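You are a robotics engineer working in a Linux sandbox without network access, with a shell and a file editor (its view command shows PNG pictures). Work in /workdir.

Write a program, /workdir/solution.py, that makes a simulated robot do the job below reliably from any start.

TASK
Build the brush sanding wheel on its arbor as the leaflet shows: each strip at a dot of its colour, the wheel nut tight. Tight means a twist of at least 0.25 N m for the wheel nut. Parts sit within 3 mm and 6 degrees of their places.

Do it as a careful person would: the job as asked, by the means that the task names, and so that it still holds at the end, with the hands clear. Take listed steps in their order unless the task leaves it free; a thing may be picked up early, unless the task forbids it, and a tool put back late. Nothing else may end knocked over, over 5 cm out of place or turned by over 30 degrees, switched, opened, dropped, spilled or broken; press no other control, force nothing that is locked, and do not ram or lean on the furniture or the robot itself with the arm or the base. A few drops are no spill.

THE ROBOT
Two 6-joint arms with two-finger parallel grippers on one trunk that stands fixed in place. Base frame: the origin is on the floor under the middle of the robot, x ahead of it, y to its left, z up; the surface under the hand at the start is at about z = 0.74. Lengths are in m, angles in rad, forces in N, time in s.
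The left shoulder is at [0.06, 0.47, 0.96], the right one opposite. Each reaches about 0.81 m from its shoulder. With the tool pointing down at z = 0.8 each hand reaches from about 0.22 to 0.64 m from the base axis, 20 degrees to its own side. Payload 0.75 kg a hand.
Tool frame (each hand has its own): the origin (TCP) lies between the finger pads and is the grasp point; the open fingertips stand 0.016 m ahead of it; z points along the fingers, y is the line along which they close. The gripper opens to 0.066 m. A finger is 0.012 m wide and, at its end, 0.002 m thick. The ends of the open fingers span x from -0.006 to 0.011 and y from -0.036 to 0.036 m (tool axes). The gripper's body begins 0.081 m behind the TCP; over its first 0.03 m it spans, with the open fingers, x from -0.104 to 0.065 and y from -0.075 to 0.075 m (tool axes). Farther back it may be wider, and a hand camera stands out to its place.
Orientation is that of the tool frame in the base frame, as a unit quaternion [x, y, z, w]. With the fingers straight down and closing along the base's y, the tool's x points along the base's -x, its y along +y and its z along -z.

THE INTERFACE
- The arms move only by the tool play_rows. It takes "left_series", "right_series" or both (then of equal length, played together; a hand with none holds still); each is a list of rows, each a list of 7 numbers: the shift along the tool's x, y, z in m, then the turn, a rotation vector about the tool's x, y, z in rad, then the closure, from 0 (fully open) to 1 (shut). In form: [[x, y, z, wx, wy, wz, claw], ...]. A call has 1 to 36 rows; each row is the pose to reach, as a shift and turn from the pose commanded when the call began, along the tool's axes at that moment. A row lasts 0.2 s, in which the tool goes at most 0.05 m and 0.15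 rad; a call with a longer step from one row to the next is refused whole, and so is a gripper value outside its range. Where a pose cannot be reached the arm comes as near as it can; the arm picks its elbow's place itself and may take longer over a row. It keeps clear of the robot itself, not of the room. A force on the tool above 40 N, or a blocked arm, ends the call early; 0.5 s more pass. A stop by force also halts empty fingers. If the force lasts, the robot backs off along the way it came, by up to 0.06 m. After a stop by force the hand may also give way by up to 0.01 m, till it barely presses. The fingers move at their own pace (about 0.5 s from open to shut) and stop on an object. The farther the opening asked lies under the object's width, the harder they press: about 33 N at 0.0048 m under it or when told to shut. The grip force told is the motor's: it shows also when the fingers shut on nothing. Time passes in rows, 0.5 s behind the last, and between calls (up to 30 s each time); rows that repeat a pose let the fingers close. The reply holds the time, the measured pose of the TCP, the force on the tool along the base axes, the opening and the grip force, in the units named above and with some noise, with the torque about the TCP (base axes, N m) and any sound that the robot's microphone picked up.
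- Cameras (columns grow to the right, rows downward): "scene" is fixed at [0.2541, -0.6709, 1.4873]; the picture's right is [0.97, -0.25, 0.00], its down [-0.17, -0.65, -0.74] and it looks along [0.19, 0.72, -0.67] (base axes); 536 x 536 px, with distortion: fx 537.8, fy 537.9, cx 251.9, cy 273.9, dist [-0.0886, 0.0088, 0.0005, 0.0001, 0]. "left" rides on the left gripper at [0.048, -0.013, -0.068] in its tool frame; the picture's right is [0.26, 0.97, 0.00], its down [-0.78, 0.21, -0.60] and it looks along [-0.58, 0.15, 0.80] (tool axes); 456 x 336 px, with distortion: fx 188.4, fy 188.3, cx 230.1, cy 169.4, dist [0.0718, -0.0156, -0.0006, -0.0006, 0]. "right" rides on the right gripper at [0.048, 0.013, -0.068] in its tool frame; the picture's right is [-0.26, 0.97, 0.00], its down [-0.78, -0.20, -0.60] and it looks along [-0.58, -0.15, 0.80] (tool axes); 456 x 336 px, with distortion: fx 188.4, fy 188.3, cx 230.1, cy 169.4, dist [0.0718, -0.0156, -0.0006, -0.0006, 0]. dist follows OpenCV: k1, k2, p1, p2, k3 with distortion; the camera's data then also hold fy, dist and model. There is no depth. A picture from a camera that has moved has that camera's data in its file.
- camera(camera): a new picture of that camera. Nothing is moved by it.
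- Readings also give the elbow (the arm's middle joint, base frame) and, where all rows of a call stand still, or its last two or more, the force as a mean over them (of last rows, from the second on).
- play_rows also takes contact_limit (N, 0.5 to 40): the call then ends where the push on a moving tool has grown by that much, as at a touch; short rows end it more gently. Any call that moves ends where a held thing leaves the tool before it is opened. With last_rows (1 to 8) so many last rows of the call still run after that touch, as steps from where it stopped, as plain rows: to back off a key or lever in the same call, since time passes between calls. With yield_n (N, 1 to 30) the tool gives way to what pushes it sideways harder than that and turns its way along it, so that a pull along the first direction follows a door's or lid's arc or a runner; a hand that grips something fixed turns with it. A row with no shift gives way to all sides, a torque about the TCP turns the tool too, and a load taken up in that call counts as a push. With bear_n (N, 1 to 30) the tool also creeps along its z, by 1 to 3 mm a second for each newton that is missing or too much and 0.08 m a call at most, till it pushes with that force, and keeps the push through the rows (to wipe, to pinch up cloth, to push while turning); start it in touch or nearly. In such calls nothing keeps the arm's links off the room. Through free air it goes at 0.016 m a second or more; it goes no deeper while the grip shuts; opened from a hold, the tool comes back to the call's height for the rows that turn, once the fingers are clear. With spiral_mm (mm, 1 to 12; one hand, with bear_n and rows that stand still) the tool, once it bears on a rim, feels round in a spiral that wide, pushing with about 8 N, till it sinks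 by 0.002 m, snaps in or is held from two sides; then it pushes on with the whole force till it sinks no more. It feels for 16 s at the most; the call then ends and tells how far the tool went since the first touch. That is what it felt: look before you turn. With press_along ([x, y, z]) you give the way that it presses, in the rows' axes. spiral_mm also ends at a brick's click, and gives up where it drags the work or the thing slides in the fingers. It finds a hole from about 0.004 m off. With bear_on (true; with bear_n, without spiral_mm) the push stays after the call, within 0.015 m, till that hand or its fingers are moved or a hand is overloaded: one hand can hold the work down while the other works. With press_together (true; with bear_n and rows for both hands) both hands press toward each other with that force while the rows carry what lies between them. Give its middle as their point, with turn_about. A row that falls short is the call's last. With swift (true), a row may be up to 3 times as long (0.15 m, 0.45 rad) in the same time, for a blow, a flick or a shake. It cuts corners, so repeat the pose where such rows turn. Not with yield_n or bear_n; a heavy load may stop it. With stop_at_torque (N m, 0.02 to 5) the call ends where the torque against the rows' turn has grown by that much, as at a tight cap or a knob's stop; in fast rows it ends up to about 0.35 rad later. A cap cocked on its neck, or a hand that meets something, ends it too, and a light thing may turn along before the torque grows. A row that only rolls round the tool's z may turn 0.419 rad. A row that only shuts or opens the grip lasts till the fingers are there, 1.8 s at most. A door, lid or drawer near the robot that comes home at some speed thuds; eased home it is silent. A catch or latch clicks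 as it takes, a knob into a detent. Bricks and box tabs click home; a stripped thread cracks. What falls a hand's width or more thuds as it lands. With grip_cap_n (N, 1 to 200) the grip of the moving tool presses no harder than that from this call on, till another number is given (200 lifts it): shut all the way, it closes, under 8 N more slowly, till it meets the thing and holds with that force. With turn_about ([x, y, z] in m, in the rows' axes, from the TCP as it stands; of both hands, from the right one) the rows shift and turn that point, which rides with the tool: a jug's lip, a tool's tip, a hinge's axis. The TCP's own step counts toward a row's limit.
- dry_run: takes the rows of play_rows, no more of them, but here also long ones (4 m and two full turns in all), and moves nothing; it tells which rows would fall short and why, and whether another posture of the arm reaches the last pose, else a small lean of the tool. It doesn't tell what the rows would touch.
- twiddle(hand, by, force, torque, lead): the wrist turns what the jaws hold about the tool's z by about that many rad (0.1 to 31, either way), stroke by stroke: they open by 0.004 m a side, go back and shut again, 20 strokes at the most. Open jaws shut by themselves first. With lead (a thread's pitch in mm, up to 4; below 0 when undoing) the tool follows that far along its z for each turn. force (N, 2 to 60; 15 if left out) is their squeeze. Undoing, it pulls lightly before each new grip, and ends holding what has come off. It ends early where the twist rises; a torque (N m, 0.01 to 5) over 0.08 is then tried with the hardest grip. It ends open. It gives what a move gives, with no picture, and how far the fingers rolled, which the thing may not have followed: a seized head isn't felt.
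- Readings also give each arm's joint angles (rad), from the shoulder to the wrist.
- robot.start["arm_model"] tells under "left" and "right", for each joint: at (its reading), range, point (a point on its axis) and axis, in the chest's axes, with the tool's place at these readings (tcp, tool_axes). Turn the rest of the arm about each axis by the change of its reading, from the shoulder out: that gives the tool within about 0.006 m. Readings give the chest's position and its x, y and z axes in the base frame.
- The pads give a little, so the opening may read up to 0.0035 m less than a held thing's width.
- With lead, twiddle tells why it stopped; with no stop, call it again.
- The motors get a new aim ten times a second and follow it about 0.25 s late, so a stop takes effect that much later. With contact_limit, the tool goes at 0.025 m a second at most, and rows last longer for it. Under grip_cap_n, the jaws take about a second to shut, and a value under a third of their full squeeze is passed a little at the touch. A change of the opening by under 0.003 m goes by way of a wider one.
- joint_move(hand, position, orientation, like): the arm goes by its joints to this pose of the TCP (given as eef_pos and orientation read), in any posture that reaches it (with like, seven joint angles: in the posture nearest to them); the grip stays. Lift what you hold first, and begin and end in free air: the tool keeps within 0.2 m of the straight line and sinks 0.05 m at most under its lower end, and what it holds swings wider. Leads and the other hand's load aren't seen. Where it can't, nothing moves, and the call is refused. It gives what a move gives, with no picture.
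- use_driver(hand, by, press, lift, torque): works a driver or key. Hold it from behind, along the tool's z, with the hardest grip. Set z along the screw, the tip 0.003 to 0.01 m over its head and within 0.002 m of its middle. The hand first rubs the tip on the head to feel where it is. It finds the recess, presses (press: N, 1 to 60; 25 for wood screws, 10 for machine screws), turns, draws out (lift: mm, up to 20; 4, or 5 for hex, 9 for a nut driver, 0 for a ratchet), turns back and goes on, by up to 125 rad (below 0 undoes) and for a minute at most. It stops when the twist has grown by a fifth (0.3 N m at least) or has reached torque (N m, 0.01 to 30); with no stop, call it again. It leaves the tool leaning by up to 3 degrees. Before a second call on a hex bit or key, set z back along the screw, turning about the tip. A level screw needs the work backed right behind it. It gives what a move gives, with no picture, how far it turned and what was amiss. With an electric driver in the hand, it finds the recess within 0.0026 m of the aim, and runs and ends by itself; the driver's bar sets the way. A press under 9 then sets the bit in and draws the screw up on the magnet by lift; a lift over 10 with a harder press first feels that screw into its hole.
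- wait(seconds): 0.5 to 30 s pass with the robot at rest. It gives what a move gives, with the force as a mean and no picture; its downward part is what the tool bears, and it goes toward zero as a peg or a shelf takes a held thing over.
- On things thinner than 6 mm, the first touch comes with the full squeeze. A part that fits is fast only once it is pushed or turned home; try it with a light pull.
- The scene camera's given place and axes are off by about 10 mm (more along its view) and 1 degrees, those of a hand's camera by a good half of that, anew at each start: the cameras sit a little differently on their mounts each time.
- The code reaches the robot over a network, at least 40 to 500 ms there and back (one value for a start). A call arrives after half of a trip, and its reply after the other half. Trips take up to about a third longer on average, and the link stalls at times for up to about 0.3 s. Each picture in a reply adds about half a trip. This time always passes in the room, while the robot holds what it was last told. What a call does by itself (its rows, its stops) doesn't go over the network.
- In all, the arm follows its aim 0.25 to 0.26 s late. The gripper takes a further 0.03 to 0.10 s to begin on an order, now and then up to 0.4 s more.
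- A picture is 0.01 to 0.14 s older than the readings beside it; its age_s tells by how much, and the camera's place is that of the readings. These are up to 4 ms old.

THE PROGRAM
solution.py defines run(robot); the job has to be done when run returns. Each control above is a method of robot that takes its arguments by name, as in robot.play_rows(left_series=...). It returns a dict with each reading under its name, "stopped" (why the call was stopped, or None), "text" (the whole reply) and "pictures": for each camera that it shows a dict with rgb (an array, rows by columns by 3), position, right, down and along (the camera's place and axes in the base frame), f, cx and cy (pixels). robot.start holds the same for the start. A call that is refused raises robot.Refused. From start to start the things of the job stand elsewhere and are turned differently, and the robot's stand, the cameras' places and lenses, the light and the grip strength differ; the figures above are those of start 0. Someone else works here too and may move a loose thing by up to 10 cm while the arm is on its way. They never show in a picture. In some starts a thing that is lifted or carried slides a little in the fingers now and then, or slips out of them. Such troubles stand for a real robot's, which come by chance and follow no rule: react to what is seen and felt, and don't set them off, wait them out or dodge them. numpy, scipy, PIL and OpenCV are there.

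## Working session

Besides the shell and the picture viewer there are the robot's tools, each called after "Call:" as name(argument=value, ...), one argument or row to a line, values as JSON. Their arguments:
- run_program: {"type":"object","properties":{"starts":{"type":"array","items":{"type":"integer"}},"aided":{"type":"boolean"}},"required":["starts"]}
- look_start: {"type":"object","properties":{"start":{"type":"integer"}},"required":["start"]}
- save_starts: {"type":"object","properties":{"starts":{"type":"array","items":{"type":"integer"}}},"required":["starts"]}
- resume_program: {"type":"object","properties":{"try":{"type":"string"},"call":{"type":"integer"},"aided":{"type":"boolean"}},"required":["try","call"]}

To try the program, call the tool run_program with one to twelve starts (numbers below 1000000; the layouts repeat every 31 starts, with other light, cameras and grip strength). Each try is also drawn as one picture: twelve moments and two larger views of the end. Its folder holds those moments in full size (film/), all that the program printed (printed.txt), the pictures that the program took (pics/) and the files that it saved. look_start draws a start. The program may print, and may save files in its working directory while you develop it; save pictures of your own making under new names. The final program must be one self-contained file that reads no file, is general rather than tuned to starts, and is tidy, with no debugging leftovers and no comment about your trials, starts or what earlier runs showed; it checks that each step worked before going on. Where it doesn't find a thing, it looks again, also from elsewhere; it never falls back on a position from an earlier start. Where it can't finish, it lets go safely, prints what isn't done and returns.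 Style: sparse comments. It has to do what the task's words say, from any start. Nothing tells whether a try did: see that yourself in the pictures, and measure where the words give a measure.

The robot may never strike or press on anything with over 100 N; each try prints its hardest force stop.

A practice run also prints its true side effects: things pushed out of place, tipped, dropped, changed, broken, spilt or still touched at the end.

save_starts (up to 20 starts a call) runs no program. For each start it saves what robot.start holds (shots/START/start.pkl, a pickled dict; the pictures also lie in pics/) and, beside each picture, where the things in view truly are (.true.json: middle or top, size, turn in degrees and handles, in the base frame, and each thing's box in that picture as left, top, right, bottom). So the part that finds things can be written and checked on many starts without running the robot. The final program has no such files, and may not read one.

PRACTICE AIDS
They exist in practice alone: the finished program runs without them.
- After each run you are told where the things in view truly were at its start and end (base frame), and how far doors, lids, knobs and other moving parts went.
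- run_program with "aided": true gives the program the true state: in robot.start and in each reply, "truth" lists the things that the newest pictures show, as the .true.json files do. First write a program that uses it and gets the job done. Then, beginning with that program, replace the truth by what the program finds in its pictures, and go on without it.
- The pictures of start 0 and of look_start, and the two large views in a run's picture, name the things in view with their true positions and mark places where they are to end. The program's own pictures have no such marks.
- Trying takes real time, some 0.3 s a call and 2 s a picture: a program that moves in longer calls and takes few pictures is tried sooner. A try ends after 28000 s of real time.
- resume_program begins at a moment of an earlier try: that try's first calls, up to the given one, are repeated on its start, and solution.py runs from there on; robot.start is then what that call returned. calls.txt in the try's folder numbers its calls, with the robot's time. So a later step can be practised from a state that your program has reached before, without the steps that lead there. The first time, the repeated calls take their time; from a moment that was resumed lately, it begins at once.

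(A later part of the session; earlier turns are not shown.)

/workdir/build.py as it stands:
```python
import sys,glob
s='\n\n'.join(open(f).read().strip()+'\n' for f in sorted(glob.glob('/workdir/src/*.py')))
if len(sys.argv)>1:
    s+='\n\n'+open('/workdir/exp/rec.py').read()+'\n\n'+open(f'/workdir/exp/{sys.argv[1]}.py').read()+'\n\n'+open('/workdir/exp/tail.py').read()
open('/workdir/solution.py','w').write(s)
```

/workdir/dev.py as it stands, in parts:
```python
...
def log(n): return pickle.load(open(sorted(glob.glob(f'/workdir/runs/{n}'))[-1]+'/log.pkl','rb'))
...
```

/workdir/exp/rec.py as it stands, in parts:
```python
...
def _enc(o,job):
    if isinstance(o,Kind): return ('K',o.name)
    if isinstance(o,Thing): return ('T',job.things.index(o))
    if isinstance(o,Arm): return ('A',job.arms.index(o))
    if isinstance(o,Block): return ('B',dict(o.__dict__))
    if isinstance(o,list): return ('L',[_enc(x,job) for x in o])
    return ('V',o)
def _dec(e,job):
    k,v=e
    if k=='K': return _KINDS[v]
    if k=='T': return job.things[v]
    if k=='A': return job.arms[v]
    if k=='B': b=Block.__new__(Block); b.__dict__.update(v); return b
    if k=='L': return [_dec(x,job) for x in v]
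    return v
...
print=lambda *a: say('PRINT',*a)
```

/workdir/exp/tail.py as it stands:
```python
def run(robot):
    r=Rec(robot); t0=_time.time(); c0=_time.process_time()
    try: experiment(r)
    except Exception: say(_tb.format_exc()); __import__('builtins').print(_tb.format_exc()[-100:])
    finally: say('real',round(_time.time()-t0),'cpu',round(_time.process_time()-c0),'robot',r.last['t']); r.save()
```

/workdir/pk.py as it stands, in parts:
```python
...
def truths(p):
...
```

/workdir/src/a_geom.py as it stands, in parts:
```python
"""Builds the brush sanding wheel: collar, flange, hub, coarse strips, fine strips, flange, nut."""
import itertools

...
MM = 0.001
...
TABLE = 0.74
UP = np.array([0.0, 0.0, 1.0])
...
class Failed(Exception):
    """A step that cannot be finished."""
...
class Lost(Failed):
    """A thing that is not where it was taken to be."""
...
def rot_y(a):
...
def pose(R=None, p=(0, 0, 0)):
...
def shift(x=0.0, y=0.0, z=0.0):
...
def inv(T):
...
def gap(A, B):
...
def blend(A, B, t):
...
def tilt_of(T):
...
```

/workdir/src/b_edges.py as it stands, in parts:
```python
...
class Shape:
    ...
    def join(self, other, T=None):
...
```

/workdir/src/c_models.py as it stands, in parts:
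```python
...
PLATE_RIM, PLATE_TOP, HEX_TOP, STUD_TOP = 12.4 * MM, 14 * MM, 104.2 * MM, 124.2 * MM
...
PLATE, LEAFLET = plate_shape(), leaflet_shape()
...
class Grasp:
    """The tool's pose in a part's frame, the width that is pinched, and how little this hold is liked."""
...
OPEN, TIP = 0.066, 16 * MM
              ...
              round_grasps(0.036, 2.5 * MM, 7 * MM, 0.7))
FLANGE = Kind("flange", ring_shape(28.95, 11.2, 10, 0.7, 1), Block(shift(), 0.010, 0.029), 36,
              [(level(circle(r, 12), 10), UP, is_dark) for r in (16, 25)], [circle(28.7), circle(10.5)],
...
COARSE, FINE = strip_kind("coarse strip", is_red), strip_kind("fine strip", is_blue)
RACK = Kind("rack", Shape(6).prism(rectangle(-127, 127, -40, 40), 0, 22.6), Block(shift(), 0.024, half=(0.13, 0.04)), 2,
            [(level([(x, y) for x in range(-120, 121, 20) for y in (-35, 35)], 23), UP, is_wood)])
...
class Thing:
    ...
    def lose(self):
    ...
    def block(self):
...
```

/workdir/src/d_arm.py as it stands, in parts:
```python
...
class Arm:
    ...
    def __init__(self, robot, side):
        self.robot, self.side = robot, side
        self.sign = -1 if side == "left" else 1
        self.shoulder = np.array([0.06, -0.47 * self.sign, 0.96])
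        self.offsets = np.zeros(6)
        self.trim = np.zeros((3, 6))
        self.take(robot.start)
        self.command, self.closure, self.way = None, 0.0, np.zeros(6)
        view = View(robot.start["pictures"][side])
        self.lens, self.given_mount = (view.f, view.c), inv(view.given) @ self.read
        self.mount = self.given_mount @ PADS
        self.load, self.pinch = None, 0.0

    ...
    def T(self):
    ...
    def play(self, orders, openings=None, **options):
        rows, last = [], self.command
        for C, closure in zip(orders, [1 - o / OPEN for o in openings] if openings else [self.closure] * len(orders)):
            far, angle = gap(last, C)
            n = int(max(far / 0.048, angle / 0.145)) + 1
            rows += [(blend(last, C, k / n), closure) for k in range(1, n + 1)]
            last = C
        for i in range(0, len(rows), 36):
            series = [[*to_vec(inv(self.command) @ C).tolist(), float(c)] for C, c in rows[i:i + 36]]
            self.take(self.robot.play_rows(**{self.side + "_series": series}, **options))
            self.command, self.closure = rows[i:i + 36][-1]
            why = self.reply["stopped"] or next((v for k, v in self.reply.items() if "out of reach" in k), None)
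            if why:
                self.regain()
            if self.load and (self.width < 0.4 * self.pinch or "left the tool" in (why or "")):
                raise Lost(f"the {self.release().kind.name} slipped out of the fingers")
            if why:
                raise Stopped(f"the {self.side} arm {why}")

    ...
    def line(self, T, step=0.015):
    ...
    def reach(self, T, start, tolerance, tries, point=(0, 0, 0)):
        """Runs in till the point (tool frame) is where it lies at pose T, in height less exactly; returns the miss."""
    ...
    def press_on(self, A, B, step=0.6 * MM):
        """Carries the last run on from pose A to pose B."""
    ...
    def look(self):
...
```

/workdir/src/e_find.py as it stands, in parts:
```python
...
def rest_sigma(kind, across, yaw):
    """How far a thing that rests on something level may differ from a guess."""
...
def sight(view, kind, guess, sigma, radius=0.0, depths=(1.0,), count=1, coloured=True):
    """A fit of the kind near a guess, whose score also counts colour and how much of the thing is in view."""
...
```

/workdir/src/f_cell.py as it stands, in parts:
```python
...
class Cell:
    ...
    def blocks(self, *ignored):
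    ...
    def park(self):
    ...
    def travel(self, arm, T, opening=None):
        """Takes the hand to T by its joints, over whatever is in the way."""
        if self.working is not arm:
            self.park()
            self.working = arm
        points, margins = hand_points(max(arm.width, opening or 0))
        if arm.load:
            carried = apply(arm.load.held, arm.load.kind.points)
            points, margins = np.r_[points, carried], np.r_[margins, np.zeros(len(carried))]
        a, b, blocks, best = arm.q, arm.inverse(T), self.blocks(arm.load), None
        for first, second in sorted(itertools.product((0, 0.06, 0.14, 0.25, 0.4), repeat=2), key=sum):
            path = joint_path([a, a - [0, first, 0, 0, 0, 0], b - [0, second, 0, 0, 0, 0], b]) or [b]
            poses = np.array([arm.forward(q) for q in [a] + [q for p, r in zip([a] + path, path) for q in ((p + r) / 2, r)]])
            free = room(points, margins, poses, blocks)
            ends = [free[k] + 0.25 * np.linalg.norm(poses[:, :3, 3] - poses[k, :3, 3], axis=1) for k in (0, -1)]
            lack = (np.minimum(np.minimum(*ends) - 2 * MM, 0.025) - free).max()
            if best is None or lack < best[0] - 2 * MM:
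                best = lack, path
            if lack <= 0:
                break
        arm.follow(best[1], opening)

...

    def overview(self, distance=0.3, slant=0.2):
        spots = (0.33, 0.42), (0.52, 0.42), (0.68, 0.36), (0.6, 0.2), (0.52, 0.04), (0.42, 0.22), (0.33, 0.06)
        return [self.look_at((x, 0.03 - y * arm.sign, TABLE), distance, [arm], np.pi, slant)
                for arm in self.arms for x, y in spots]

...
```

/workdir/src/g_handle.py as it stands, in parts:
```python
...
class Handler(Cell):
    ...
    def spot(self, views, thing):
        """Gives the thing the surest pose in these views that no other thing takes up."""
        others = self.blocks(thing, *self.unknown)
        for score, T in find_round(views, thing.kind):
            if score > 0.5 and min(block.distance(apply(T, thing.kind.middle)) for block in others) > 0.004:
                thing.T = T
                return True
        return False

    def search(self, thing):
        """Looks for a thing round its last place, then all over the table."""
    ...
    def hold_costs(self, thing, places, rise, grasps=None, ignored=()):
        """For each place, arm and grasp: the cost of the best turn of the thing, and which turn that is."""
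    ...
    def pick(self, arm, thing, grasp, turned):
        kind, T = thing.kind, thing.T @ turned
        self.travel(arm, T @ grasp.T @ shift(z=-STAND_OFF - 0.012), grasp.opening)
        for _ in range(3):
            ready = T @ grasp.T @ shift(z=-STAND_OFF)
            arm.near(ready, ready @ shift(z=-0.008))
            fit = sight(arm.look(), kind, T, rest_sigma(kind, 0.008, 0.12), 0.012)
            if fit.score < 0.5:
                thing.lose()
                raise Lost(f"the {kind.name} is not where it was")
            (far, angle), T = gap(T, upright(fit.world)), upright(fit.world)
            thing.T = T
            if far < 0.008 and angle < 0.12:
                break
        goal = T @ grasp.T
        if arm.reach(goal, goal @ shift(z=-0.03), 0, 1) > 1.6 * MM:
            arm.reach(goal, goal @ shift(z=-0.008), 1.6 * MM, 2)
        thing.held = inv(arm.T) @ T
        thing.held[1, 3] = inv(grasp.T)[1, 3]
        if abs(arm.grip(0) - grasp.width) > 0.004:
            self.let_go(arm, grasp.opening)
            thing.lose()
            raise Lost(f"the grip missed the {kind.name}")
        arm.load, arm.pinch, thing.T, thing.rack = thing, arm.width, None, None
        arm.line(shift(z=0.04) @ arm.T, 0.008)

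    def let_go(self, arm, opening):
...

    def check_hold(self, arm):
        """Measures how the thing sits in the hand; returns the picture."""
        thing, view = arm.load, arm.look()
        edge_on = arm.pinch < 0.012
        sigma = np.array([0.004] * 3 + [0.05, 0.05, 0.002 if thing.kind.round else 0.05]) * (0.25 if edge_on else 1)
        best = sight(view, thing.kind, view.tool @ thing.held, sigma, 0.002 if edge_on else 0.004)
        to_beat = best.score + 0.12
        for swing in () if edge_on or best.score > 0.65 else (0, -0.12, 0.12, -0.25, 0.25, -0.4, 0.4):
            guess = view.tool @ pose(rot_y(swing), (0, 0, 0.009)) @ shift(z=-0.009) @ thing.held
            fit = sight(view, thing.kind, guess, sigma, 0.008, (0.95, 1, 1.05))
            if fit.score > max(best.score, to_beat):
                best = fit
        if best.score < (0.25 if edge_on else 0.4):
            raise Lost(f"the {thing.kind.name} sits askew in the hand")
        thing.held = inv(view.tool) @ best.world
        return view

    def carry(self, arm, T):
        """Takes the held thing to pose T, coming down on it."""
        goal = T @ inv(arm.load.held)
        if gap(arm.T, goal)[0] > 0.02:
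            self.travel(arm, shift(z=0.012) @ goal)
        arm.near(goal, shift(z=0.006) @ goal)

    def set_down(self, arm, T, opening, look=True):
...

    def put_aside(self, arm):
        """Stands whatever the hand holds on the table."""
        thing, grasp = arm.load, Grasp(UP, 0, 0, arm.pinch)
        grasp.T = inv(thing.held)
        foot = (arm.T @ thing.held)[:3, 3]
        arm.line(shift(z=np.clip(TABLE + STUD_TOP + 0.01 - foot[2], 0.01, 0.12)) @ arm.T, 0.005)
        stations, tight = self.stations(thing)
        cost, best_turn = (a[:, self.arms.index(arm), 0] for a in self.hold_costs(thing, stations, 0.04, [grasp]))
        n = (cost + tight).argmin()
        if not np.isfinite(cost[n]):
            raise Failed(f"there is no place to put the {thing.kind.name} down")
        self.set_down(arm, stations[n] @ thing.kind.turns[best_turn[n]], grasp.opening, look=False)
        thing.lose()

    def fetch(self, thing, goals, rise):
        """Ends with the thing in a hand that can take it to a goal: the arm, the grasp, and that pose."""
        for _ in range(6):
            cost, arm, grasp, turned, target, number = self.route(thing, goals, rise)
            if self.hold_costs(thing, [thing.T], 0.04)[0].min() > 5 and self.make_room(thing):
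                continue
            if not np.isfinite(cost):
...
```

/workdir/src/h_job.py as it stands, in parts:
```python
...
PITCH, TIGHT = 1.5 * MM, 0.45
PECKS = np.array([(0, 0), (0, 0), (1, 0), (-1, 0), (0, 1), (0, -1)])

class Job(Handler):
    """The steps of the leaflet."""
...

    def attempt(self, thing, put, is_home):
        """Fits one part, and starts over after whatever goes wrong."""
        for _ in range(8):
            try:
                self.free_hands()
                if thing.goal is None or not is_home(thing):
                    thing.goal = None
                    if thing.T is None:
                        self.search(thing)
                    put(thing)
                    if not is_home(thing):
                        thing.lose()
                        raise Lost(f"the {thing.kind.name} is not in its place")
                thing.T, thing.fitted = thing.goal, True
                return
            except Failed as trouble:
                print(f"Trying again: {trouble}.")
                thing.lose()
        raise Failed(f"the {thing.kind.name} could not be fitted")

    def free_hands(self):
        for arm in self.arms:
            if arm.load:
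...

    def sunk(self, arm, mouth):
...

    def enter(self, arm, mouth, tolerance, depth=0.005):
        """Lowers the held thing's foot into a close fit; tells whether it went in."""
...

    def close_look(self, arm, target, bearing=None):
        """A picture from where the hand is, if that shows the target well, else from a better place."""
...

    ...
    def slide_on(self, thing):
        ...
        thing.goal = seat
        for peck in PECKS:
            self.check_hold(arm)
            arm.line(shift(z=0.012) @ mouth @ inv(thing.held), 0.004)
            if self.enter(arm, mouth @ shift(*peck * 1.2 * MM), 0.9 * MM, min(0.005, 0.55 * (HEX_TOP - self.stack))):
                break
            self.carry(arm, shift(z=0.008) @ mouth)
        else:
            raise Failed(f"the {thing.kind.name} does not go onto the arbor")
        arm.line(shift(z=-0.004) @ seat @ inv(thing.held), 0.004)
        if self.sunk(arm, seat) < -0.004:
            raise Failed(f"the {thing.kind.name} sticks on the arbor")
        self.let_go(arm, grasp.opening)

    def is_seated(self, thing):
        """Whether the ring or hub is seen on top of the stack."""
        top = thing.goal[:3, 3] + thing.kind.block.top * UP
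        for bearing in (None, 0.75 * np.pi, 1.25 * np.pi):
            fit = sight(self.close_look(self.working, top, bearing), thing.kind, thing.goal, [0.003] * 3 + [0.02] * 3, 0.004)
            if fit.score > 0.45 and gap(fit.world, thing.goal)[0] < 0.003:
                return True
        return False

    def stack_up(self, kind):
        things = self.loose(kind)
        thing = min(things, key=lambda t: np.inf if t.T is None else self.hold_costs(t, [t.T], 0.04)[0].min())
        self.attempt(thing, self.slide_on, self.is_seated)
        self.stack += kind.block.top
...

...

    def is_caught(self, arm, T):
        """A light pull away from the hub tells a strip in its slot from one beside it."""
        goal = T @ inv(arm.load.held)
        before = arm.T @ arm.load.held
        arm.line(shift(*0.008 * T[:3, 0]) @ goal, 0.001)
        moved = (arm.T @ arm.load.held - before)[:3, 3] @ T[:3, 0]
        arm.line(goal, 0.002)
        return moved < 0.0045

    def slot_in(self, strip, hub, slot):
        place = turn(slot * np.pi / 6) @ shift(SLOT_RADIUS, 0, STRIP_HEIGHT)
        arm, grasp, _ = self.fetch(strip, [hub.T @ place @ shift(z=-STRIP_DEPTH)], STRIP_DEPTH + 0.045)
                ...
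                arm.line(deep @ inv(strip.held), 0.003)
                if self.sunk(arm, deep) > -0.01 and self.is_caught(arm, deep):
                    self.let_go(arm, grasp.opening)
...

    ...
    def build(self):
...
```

```bash
cd /workdir && sed -i 's/ring_shape(28.95,/ring_shape(28.8,/' src/c_models.py && cat > mv.py <<'E'
# things that changed place between pictures while not held
from pk import *
for d in sorted(sum((glob.glob(f'/workdir/runs/{a}') for a in sys.argv[1:]),[])):
    L=pickle.load(open(d+'/log.pkl','rb')); known=[dict(t) for t in truths(L['extra']['start'])]; out=[]
    for n,p in enumerate(L['pics']):
        for t in truths(p) or []:
            c=np.array(t['centre']); same=[k for k in known if k['name']==t['name']]
            if any(np.linalg.norm(c-k['centre'])<0.004 for k in same): continue
            known.append(dict(t))
            tcp=np.array(p['state'][p['cam']+'_eef_pos']); w=p['state'][p['cam']+'_gripper_width']; f=p['state'][p['cam']+'_finger_force']
            if f>5 and np.linalg.norm(c-tcp)<0.06 or c[2]>0.76 and np.hypot(*(c[:2]-L['extra']['plate'][:2,3]))<0.06 and t['tilt']<6: continue
            if 'strip' in t['name'] and t['tilt']<3 and abs(c[2]-0.77)<0.002: continue
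            out.append(f"   pic{n} call{p['call']} {p['tag']} {t['name']} {t['centre']} tilt {t['tilt']} yaw {t['yaw']}")
    print(d.split('/')[-1]); print('\n'.join(out[:8]))
E
python3 mv.py '018*'; grep -n "" runs/018_start13/out.txt | sed -n '1,9p;28,62p' | cut -c1-130 | grep -v miss
```

```text
018_start0
   pic29 call97 is_seated flange [0.371, 0.006, 0.745] tilt 0 yaw 24.0
   pic37 call133 is_seated flange [0.374, 0.014, 0.745] tilt 0 yaw 35.0
018_start1
   pic1 call6  wheel nut [0.427, -0.105, 0.752] tilt 0 yaw 99.0
   pic28 call87 is_seated spacer collar [0.372, -0.003, 0.748] tilt 0 yaw 105.0
018_start13
   pic1 call6  wheel nut [0.408, -0.026, 0.752] tilt 0 yaw 115.0
   pic2 call8  coarse strip rack [0.601, 0.479, 0.752] tilt 0 yaw -81.0
   pic4 call12  fine strip rack [0.473, -0.194, 0.752] tilt 0 yaw -100.0
   pic24 call55 pick flange [0.469, 0.188, 0.745] tilt 0 yaw -12.0
   pic32 call106 pick slotted hub [0.375, 0.083, 0.77] tilt 0 yaw -105.0
018_start2
   pic1 call6  wheel nut [0.351, -0.002, 0.752] tilt 0 yaw -41.0
   pic1 call6  coarse strip rack [0.469, 0.328, 0.752] tilt 0 yaw -77.0
   pic4 call12  leaflet [0.75, 0.048, 0.873] tilt 0 yaw -85.0
018_start23
   pic26 call70 pick slotted hub [0.368, -0.164, 0.77] tilt 0 yaw 150.0
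   pic28 call85 pick spacer collar [0.332, -0.061, 0.748] tilt 0 yaw -140.0
018_start3
   pic0 call4  wheel nut [0.275, -0.02, 0.752] tilt 0 yaw 14.0
   pic30 call99 is_seated flange [0.38, 0.003, 0.745] tilt 0 yaw -92.0
   pic89 call440 pick fine strip rack [0.609, -0.306, 0.752] tilt 0 yaw -85.0
   pic135 call629 search flange [0.374, -0.003, 0.745] tilt 0 yaw -11.0
018_start4

018_start5

1:>spot . hub @52 t84
2: = True
3:>spot . flange @52 t84
4: = True
5:>spot . flange @52 t84
6: = True
7:>spot . wheel nut @52 t84
8: = True
9:>spot . spacer collar @52 t84
28:   see#25 spacer collar 0.78 79 [-0.6  0.   0.   5.6  8.7  0. ]
29:  >enter left [572.4 132.1 845.1 -180] 0.0009 0.005 @62 t123
32:   >sunk left [572.4 132.1 845.1 -180] @65 t137
33:    = 0.009678
34:   >sunk left [572.4 132.1 845.1 -180] @65 t137
35:    = 0.009678
36:   = True
37:  >sunk left [572.4 132.1 754.9 -180] @66 t142
38:   = 4.906e-05
39: >is_seated spacer collar @68 t147
40:  see#26 spacer collar 0.71 86 [ 0.6  0.9  0.3 -5.2  6.5  0.8]
41:  = True
42:== checkpoint s1 call 69 t 147.0
43:>attempt flange . . @69 t147
44: >slide_on flange @69 t147
45:  >route flange . 0.1192 @69 t147
46:   = (0.4161 left g(0,35) [0.0 0.0 0.0 80] [572.4 132.1 770.9 120] 0)
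47:  >pick left flange g(0,35) [0.0 0.0 0.0 80] @69 t147
48:   see#27 flange 0.72 80 [ 3.1 -1.5 -0.6 -4.3  1.4  0. ]
50:  >check_hold left @77 t173
51:   see#28 flange 0.71 72 [-0.8  0.   1.2 -7.3  1.3 -0. ]
52:  >enter left [572.4 132.1 845.1 120] 0.0009 0.005 @79 t175
56:   >sunk left [572.4 132.1 845.1 120] @83 t193
57:    = 0.0008172
58:   >sunk left [572.4 132.1 845.1 120] @84 t196
59:    = 0.008617
60:   = True
61:  >sunk left [572.4 132.1 770.9 120] @85 t201
62:   = -0.001804
```

```bash
cd /workdir && python3 - <<'E'
p='src/f_cell.py'; s=open(p).read()
s=s.replace('''    def overview(self''','''    def cover(self, view, *ignored):
        """Lets the known things hide what lies behind them in this view."""
        known = [(self.plate, PLATE)] + [(thing.T, thing.kind.shape) for thing in self.things
                                         if thing not in ignored and thing.T is not None]
        view.blockers[1:] = [(inv(view.T) @ T, shape.solids) for T, shape in known if gap(view.T, T)[0] < 0.45]
        return view

    def overview(self''')
open(p,'w').write(s)

p='src/g_handle.py'; s=open(p).read()
s=s.replace('''            fit = sight(arm.look(), kind, T, rest_sigma(kind, 0.008, 0.12), 0.012)
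            if fit.score < 0.5:''','''            fit = sight(self.cover(arm.look(), thing), kind, T, rest_sigma(kind, 0.008, 0.12), 0.015, count=3)
            if fit.score < (0.42 if kind.round else 0.55):''')
s=s.replace("arm.load, arm.pinch, thing.T, thing.rack = thing, arm.width, None, None","arm.load, arm.grasp, thing.T, thing.rack = thing, grasp, None, None")
old=s[s.index('    def check_hold'):s.index('    def carry')]
new='''    def check_hold(self, arm):
        """Measures how the thing sits in the hand; returns the picture."""
        thing, view = arm.load, arm.look()
        edge_on = arm.grasp.width < 0.012
        sigma = np.array([0.004] * 3 + [0.05, 0.05, 0.002 if thing.kind.round else 0.05]) * (0.25 if edge_on else 1)
        best = sight(view, thing.kind, view.tool @ thing.held, sigma, 0.002 if edge_on else 0.004, count=2, coloured=False)
        to_beat = best.score + 0.1
        for swing in () if edge_on or best.score > 0.75 else (0, -0.1, 0.1, -0.2, 0.2, -0.3, 0.3, -0.45, 0.45):
            guess = view.tool @ pose(rot_y(swing), (0, 0, 0.009)) @ shift(z=-0.009) @ thing.held
            fit = sight(view, thing.kind, guess, sigma, 0.008, (0.96, 1.04), coloured=False)
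            if fit.score > max(best.score, to_beat):
                best = fit
        if best.score < (0.25 if edge_on else 0.42):
            raise Lost(f"the {thing.kind.name} sits askew in the hand")
        thing.held = inv(view.tool) @ best.world
        return view

    @staticmethod
    def twisted(arm):
        """How far the held thing has swung in the fingers (rad)."""
        return tilt_of(arm.grasp.T @ arm.load.held)

'''
s=s.replace(old,new)
old=s[s.index('    def put_aside'):s.index('    def fetch')]
new='''    def put_aside(self, arm):
        """Stands whatever the hand holds on the table."""
        thing, grasp = arm.load, Grasp(UP, 0, 0, arm.grasp.width)
        foot = (arm.T @ thing.held)[:3, 3]
        arm.line(shift(z=np.clip(TABLE + STUD_TOP + 0.01 - foot[2], 0.01, 0.12)) @ arm.T, 0.005)
        stations, tight = self.stations(thing)
        measured = thing.held
        for share in (0, 0.5, 1):
            thing.held = blend(measured, inv(arm.grasp.T), share)
            grasp.T = shift(z=0.002) @ inv(thing.held)
            cost, best_turn = (a[:, self.arms.index(arm), 0] for a in self.hold_costs(thing, stations, 0.04, [grasp]))
            n = (cost + np.minimum(tight, 10)).argmin()
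            if np.isfinite(cost[n]):
                break
        self.set_down(arm, stations[n] @ thing.kind.turns[best_turn[n]], grasp.opening, look=False)

'''
s=s.replace(old,new)
open(p,'w').write(s)

p='src/d_arm.py'; s=open(p).read()
s=s.replace("self.load, self.pinch = None, 0.0","self.load, self.grasp = None, None").replace("0.4 * self.pinch","0.4 * self.grasp.width")
open(p,'w').write(s)

p='src/h_job.py'; s=open(p).read()
old=s[s.index('    def attempt'):s.index('    def free_hands')]
new='''    def attempt(self, thing, put, is_home):
        """Fits one part, and starts over after whatever goes wrong."""
        for _ in range(8):
            try:
                self.free_hands()
                if thing.goal is not None and not is_home(thing):
                    thing.goal = None
                    thing.lose()
                if thing.goal is None:
                    put(thing)
                    if not is_home(thing):
                        thing.goal = None
                        raise Lost(f"the {thing.kind.name} is not in its place")
                thing.T, thing.fitted = thing.goal, True
                return
            except Failed as trouble:
                print(f"Trying again: {trouble}.")
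                thing.lose()
        raise Failed(f"the {thing.kind.name} could not be fitted")

'''
s=s.replace(old,new)
s=s.replace('''            if arm.load:
                self.put_aside(arm)
''','''            if arm.load:
                arm.load.goal = None
                self.put_aside(arm)
''')
old=s[s.index('    def enter'):s.index('    def close_look')]
new='''    def enter(self, arm, mouth, tolerance, gently=False):
        """Lowers the held thing's foot into a close fit; tells whether it went in."""
        held = arm.load.held
        goal = mouth @ inv(held)
        arm.reach(shift(z=0.004) @ goal, shift(z=0.01) @ goal, tolerance, 4, held[:3, 3])
        first, second = (-0.0045, -0.0095) if gently else (-0.008, -0.014)
        arm.press_on(shift(z=0.004) @ goal, shift(z=first) @ goal)
        if (0.002 if gently else -1) < self.sunk(arm, mouth) < 0.006:
            arm.press_on(shift(z=first) @ goal, shift(z=second) @ goal)
        return self.sunk(arm, mouth) >= min(0.006, 0.7 * (mouth[2, 3] - arm.load.goal[2, 3]))

'''
s=s.replace(old,new)
old=s[s.index('        for peck in PECKS:\n            self.check_hold'):s.index('    def stack_up')]
new='''        for peck in PECKS:
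            self.check_hold(arm)
            if self.twisted(arm) > 0.16:
                raise Lost(f"the {thing.kind.name} has swung in the fingers")
            arm.line(shift(z=0.012) @ mouth @ inv(thing.held), 0.004)
            if self.enter(arm, mouth @ shift(*peck * MM), 0.7 * MM, thing.kind.round):
                break
            self.carry(arm, shift(z=0.008) @ mouth)
        else:
            raise Failed(f"the {thing.kind.name} does not go onto the arbor")
        with contextlib.suppress(Stopped):
            arm.line(shift(z=-0.003) @ seat @ inv(thing.held), 0.004)
        self.let_go(arm, grasp.opening)

    def is_seated(self, thing):
        """Whether the ring or hub is seen lying on the stack."""
        top = thing.goal[:3, 3] + thing.kind.block.top * UP
        for bearing in (None, 0.75 * np.pi, 1.25 * np.pi):
            view = self.close_look(self.working, top, bearing)
            fit = sight(view, thing.kind, thing.goal, [0.003] * 3 + [0.04, 0.04, 0.02], 0.005, count=2)
            off = (inv(thing.goal) @ fit.world)[:3, 3]
            if fit.score > 0.42 and np.hypot(*off[:2]) < 0.003 and -0.003 < off[2] < 0.0015 and tilt_of(fit.world) < 0.06:
                return True
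        return False

'''
s=s.replace(old,new)
old=s[s.index('    def is_caught'):s.index('    def slot_in')]
new='''    def is_caught(self, arm, T):
        """A light pull away from the hub tells a strip in its slot from one beside it."""
        goal = T @ inv(arm.load.held)
        before = arm.T @ arm.load.held
        with contextlib.suppress(Stopped):
            arm.line(shift(*0.008 * T[:3, 0]) @ goal, 0.001)
        moved = (arm.T @ arm.load.held - before)[:3, 3] @ T[:3, 0]
        arm.line(goal, 0.002)
        return moved < 0.0045

'''
s=s.replace(old,new)
s=s.replace("if self.sunk(arm, deep) > -0.01 and self.is_caught(arm, deep):","if self.sunk(arm, deep) > -0.01 and (grasp.width > 0.012 or self.is_caught(arm, deep)):")
s=s.replace("PECKS = np.array([(0, 0), (0, 0), (1, 0), (-1, 0), (0, 1), (0, -1)])","PECKS = np.array([(0, 0), (0, 0), (1, 0), (-1, 0), (0, 1), (0, -1), (0, 0), (0, 0)])")
s=s.replace('''        self.park()
''','''        self.park()

    def give_up(self):
        """Puts down what a hand holds, and takes the hands away."""
        with contextlib.suppress(Failed, self.robot.Refused):
            self.free_hands()
        with contextlib.suppress(Failed, self.robot.Refused):
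            for arm in self.arms:
                if arm.load or arm.width < OPEN - 0.004:
                    self.let_go(arm, OPEN)
            self.park()
''')
open(p,'w').write(s)
p='src/g_handle.py'; s=open(p).read()
s=s.replace('''        for _ in range(6):
            cost, arm''','''        for _ in range(6):
            if thing.T is None:
                self.search(thing)
            cost, arm''')
s=s.replace('''        others = self.blocks(thing, *self.unknown)
''','''        others = self.blocks(thing, *self.unknown)
        if thing.kind in (COARSE, FINE):
            raise Failed("strips are not sought yet")
''')
open(p,'w').write(s)
p='src/a_geom.py'; s=open(p).read()
s=s.replace("import itertools","import contextlib\nimport itertools")
open(p,'w').write(s)
open('src/i_run.py','w').write('''def run(robot):
    job = Job(robot)
    try:
        job.build()
        print("The wheel is built and its nut is tight.")
    except (Failed, robot.Refused) as trouble:
        job.give_up()
        left = [thing.kind.name for thing in job.things if thing.kind is not RACK and not thing.fitted]
        print(f"Not finished: {trouble}. Still to be fitted: {', '.join(left) or 'everything'}.")
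''')
open('exp/full.py','w').write('''_run=run
def experiment(r): _run(r)
''')
E
python3 build.py full && timeout 550 python3 mock2.py 14; tail -5 /tmp/x_start14/out.txt; grep -c . /tmp/x_start14/out.txt; grep PRINT /tmp/x_start14/out.txt | head
```

```text
  ! Failed the wheel nut does not run down the thread
PRINT Trying again: the wheel nut does not run down the thread.
 ! Failed the wheel nut could not be fitted
PRINT Not finished: the wheel nut could not be fitted. Still to be fitted: wheel nut.
real 68 cpu 68 robot 2062.4999999999977
788
PRINT Trying again: the wheel nut does not run down the thread.
PRINT Trying again: the wheel nut does not run down the thread.
PRINT Trying again: the wheel nut does not run down the thread.
PRINT Trying again: the wheel nut does not run down the thread.
PRINT Trying again: the wheel nut does not run down the thread.
PRINT Trying again: the wheel nut does not run down the thread.
PRINT Trying again: the wheel nut does not run down the thread.
PRINT Trying again: the wheel nut does not run down the thread.
PRINT Not finished: the wheel nut could not be fitted. Still to be fitted: wheel nut.Traceback (most recent call last):
  File "/workdir/mock2.py", line 28, in <module>
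    Job.slot_state=lambda s,a,b:(True,False); Job.is_caught=lambda s,a,b:True; G['run'](m)
                                                                               ~~~~~~~~^^^
  File "solution.py", line 1855, in run
    finally: say('real',round(_time.time()-t0),'cpu',round(_time.process_time()-c0),'robot',r.last['t']); r.save()
                                                                                                          ~~~~~~^^
  File "solution.py", line 1751, in save
    def save(s): _pk.dump({'log':s.log,'pics':s.pics,'extra':s.extra},open('log.pkl','wb'))
                 ~~~~~~~~^^^^^^^^^^^^^^^^^^^^^^^^^^^^^^^^^^^^^^^^^^^^^^^^^^^^^^^^^^^^^^^^^^
_pickle.PicklingError: Can't pickle <class 'sol.Grasp'>: import of module 'sol' failed
```

```bash
cd /workdir && python3 - <<'E'
p='exp/rec.py'; s=open(p).read()
s=s.replace("    if isinstance(o,list): return ('L'","    if isinstance(o,Grasp): return ('G',dict(o.__dict__))\n    if isinstance(o,list): return ('L'")
s=s.replace("    if k=='L': return","    if k=='G': b=Grasp.__new__(Grasp); b.__dict__.update(v); return b\n    if k=='L': return")
open(p,'w').write(s)
E
python3 build.py full; free -m
```

```text
               total        used        free      shared  buff/cache   available
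Mem:            3984         355        3407          13         445        3629
Swap:              0           0           0
```

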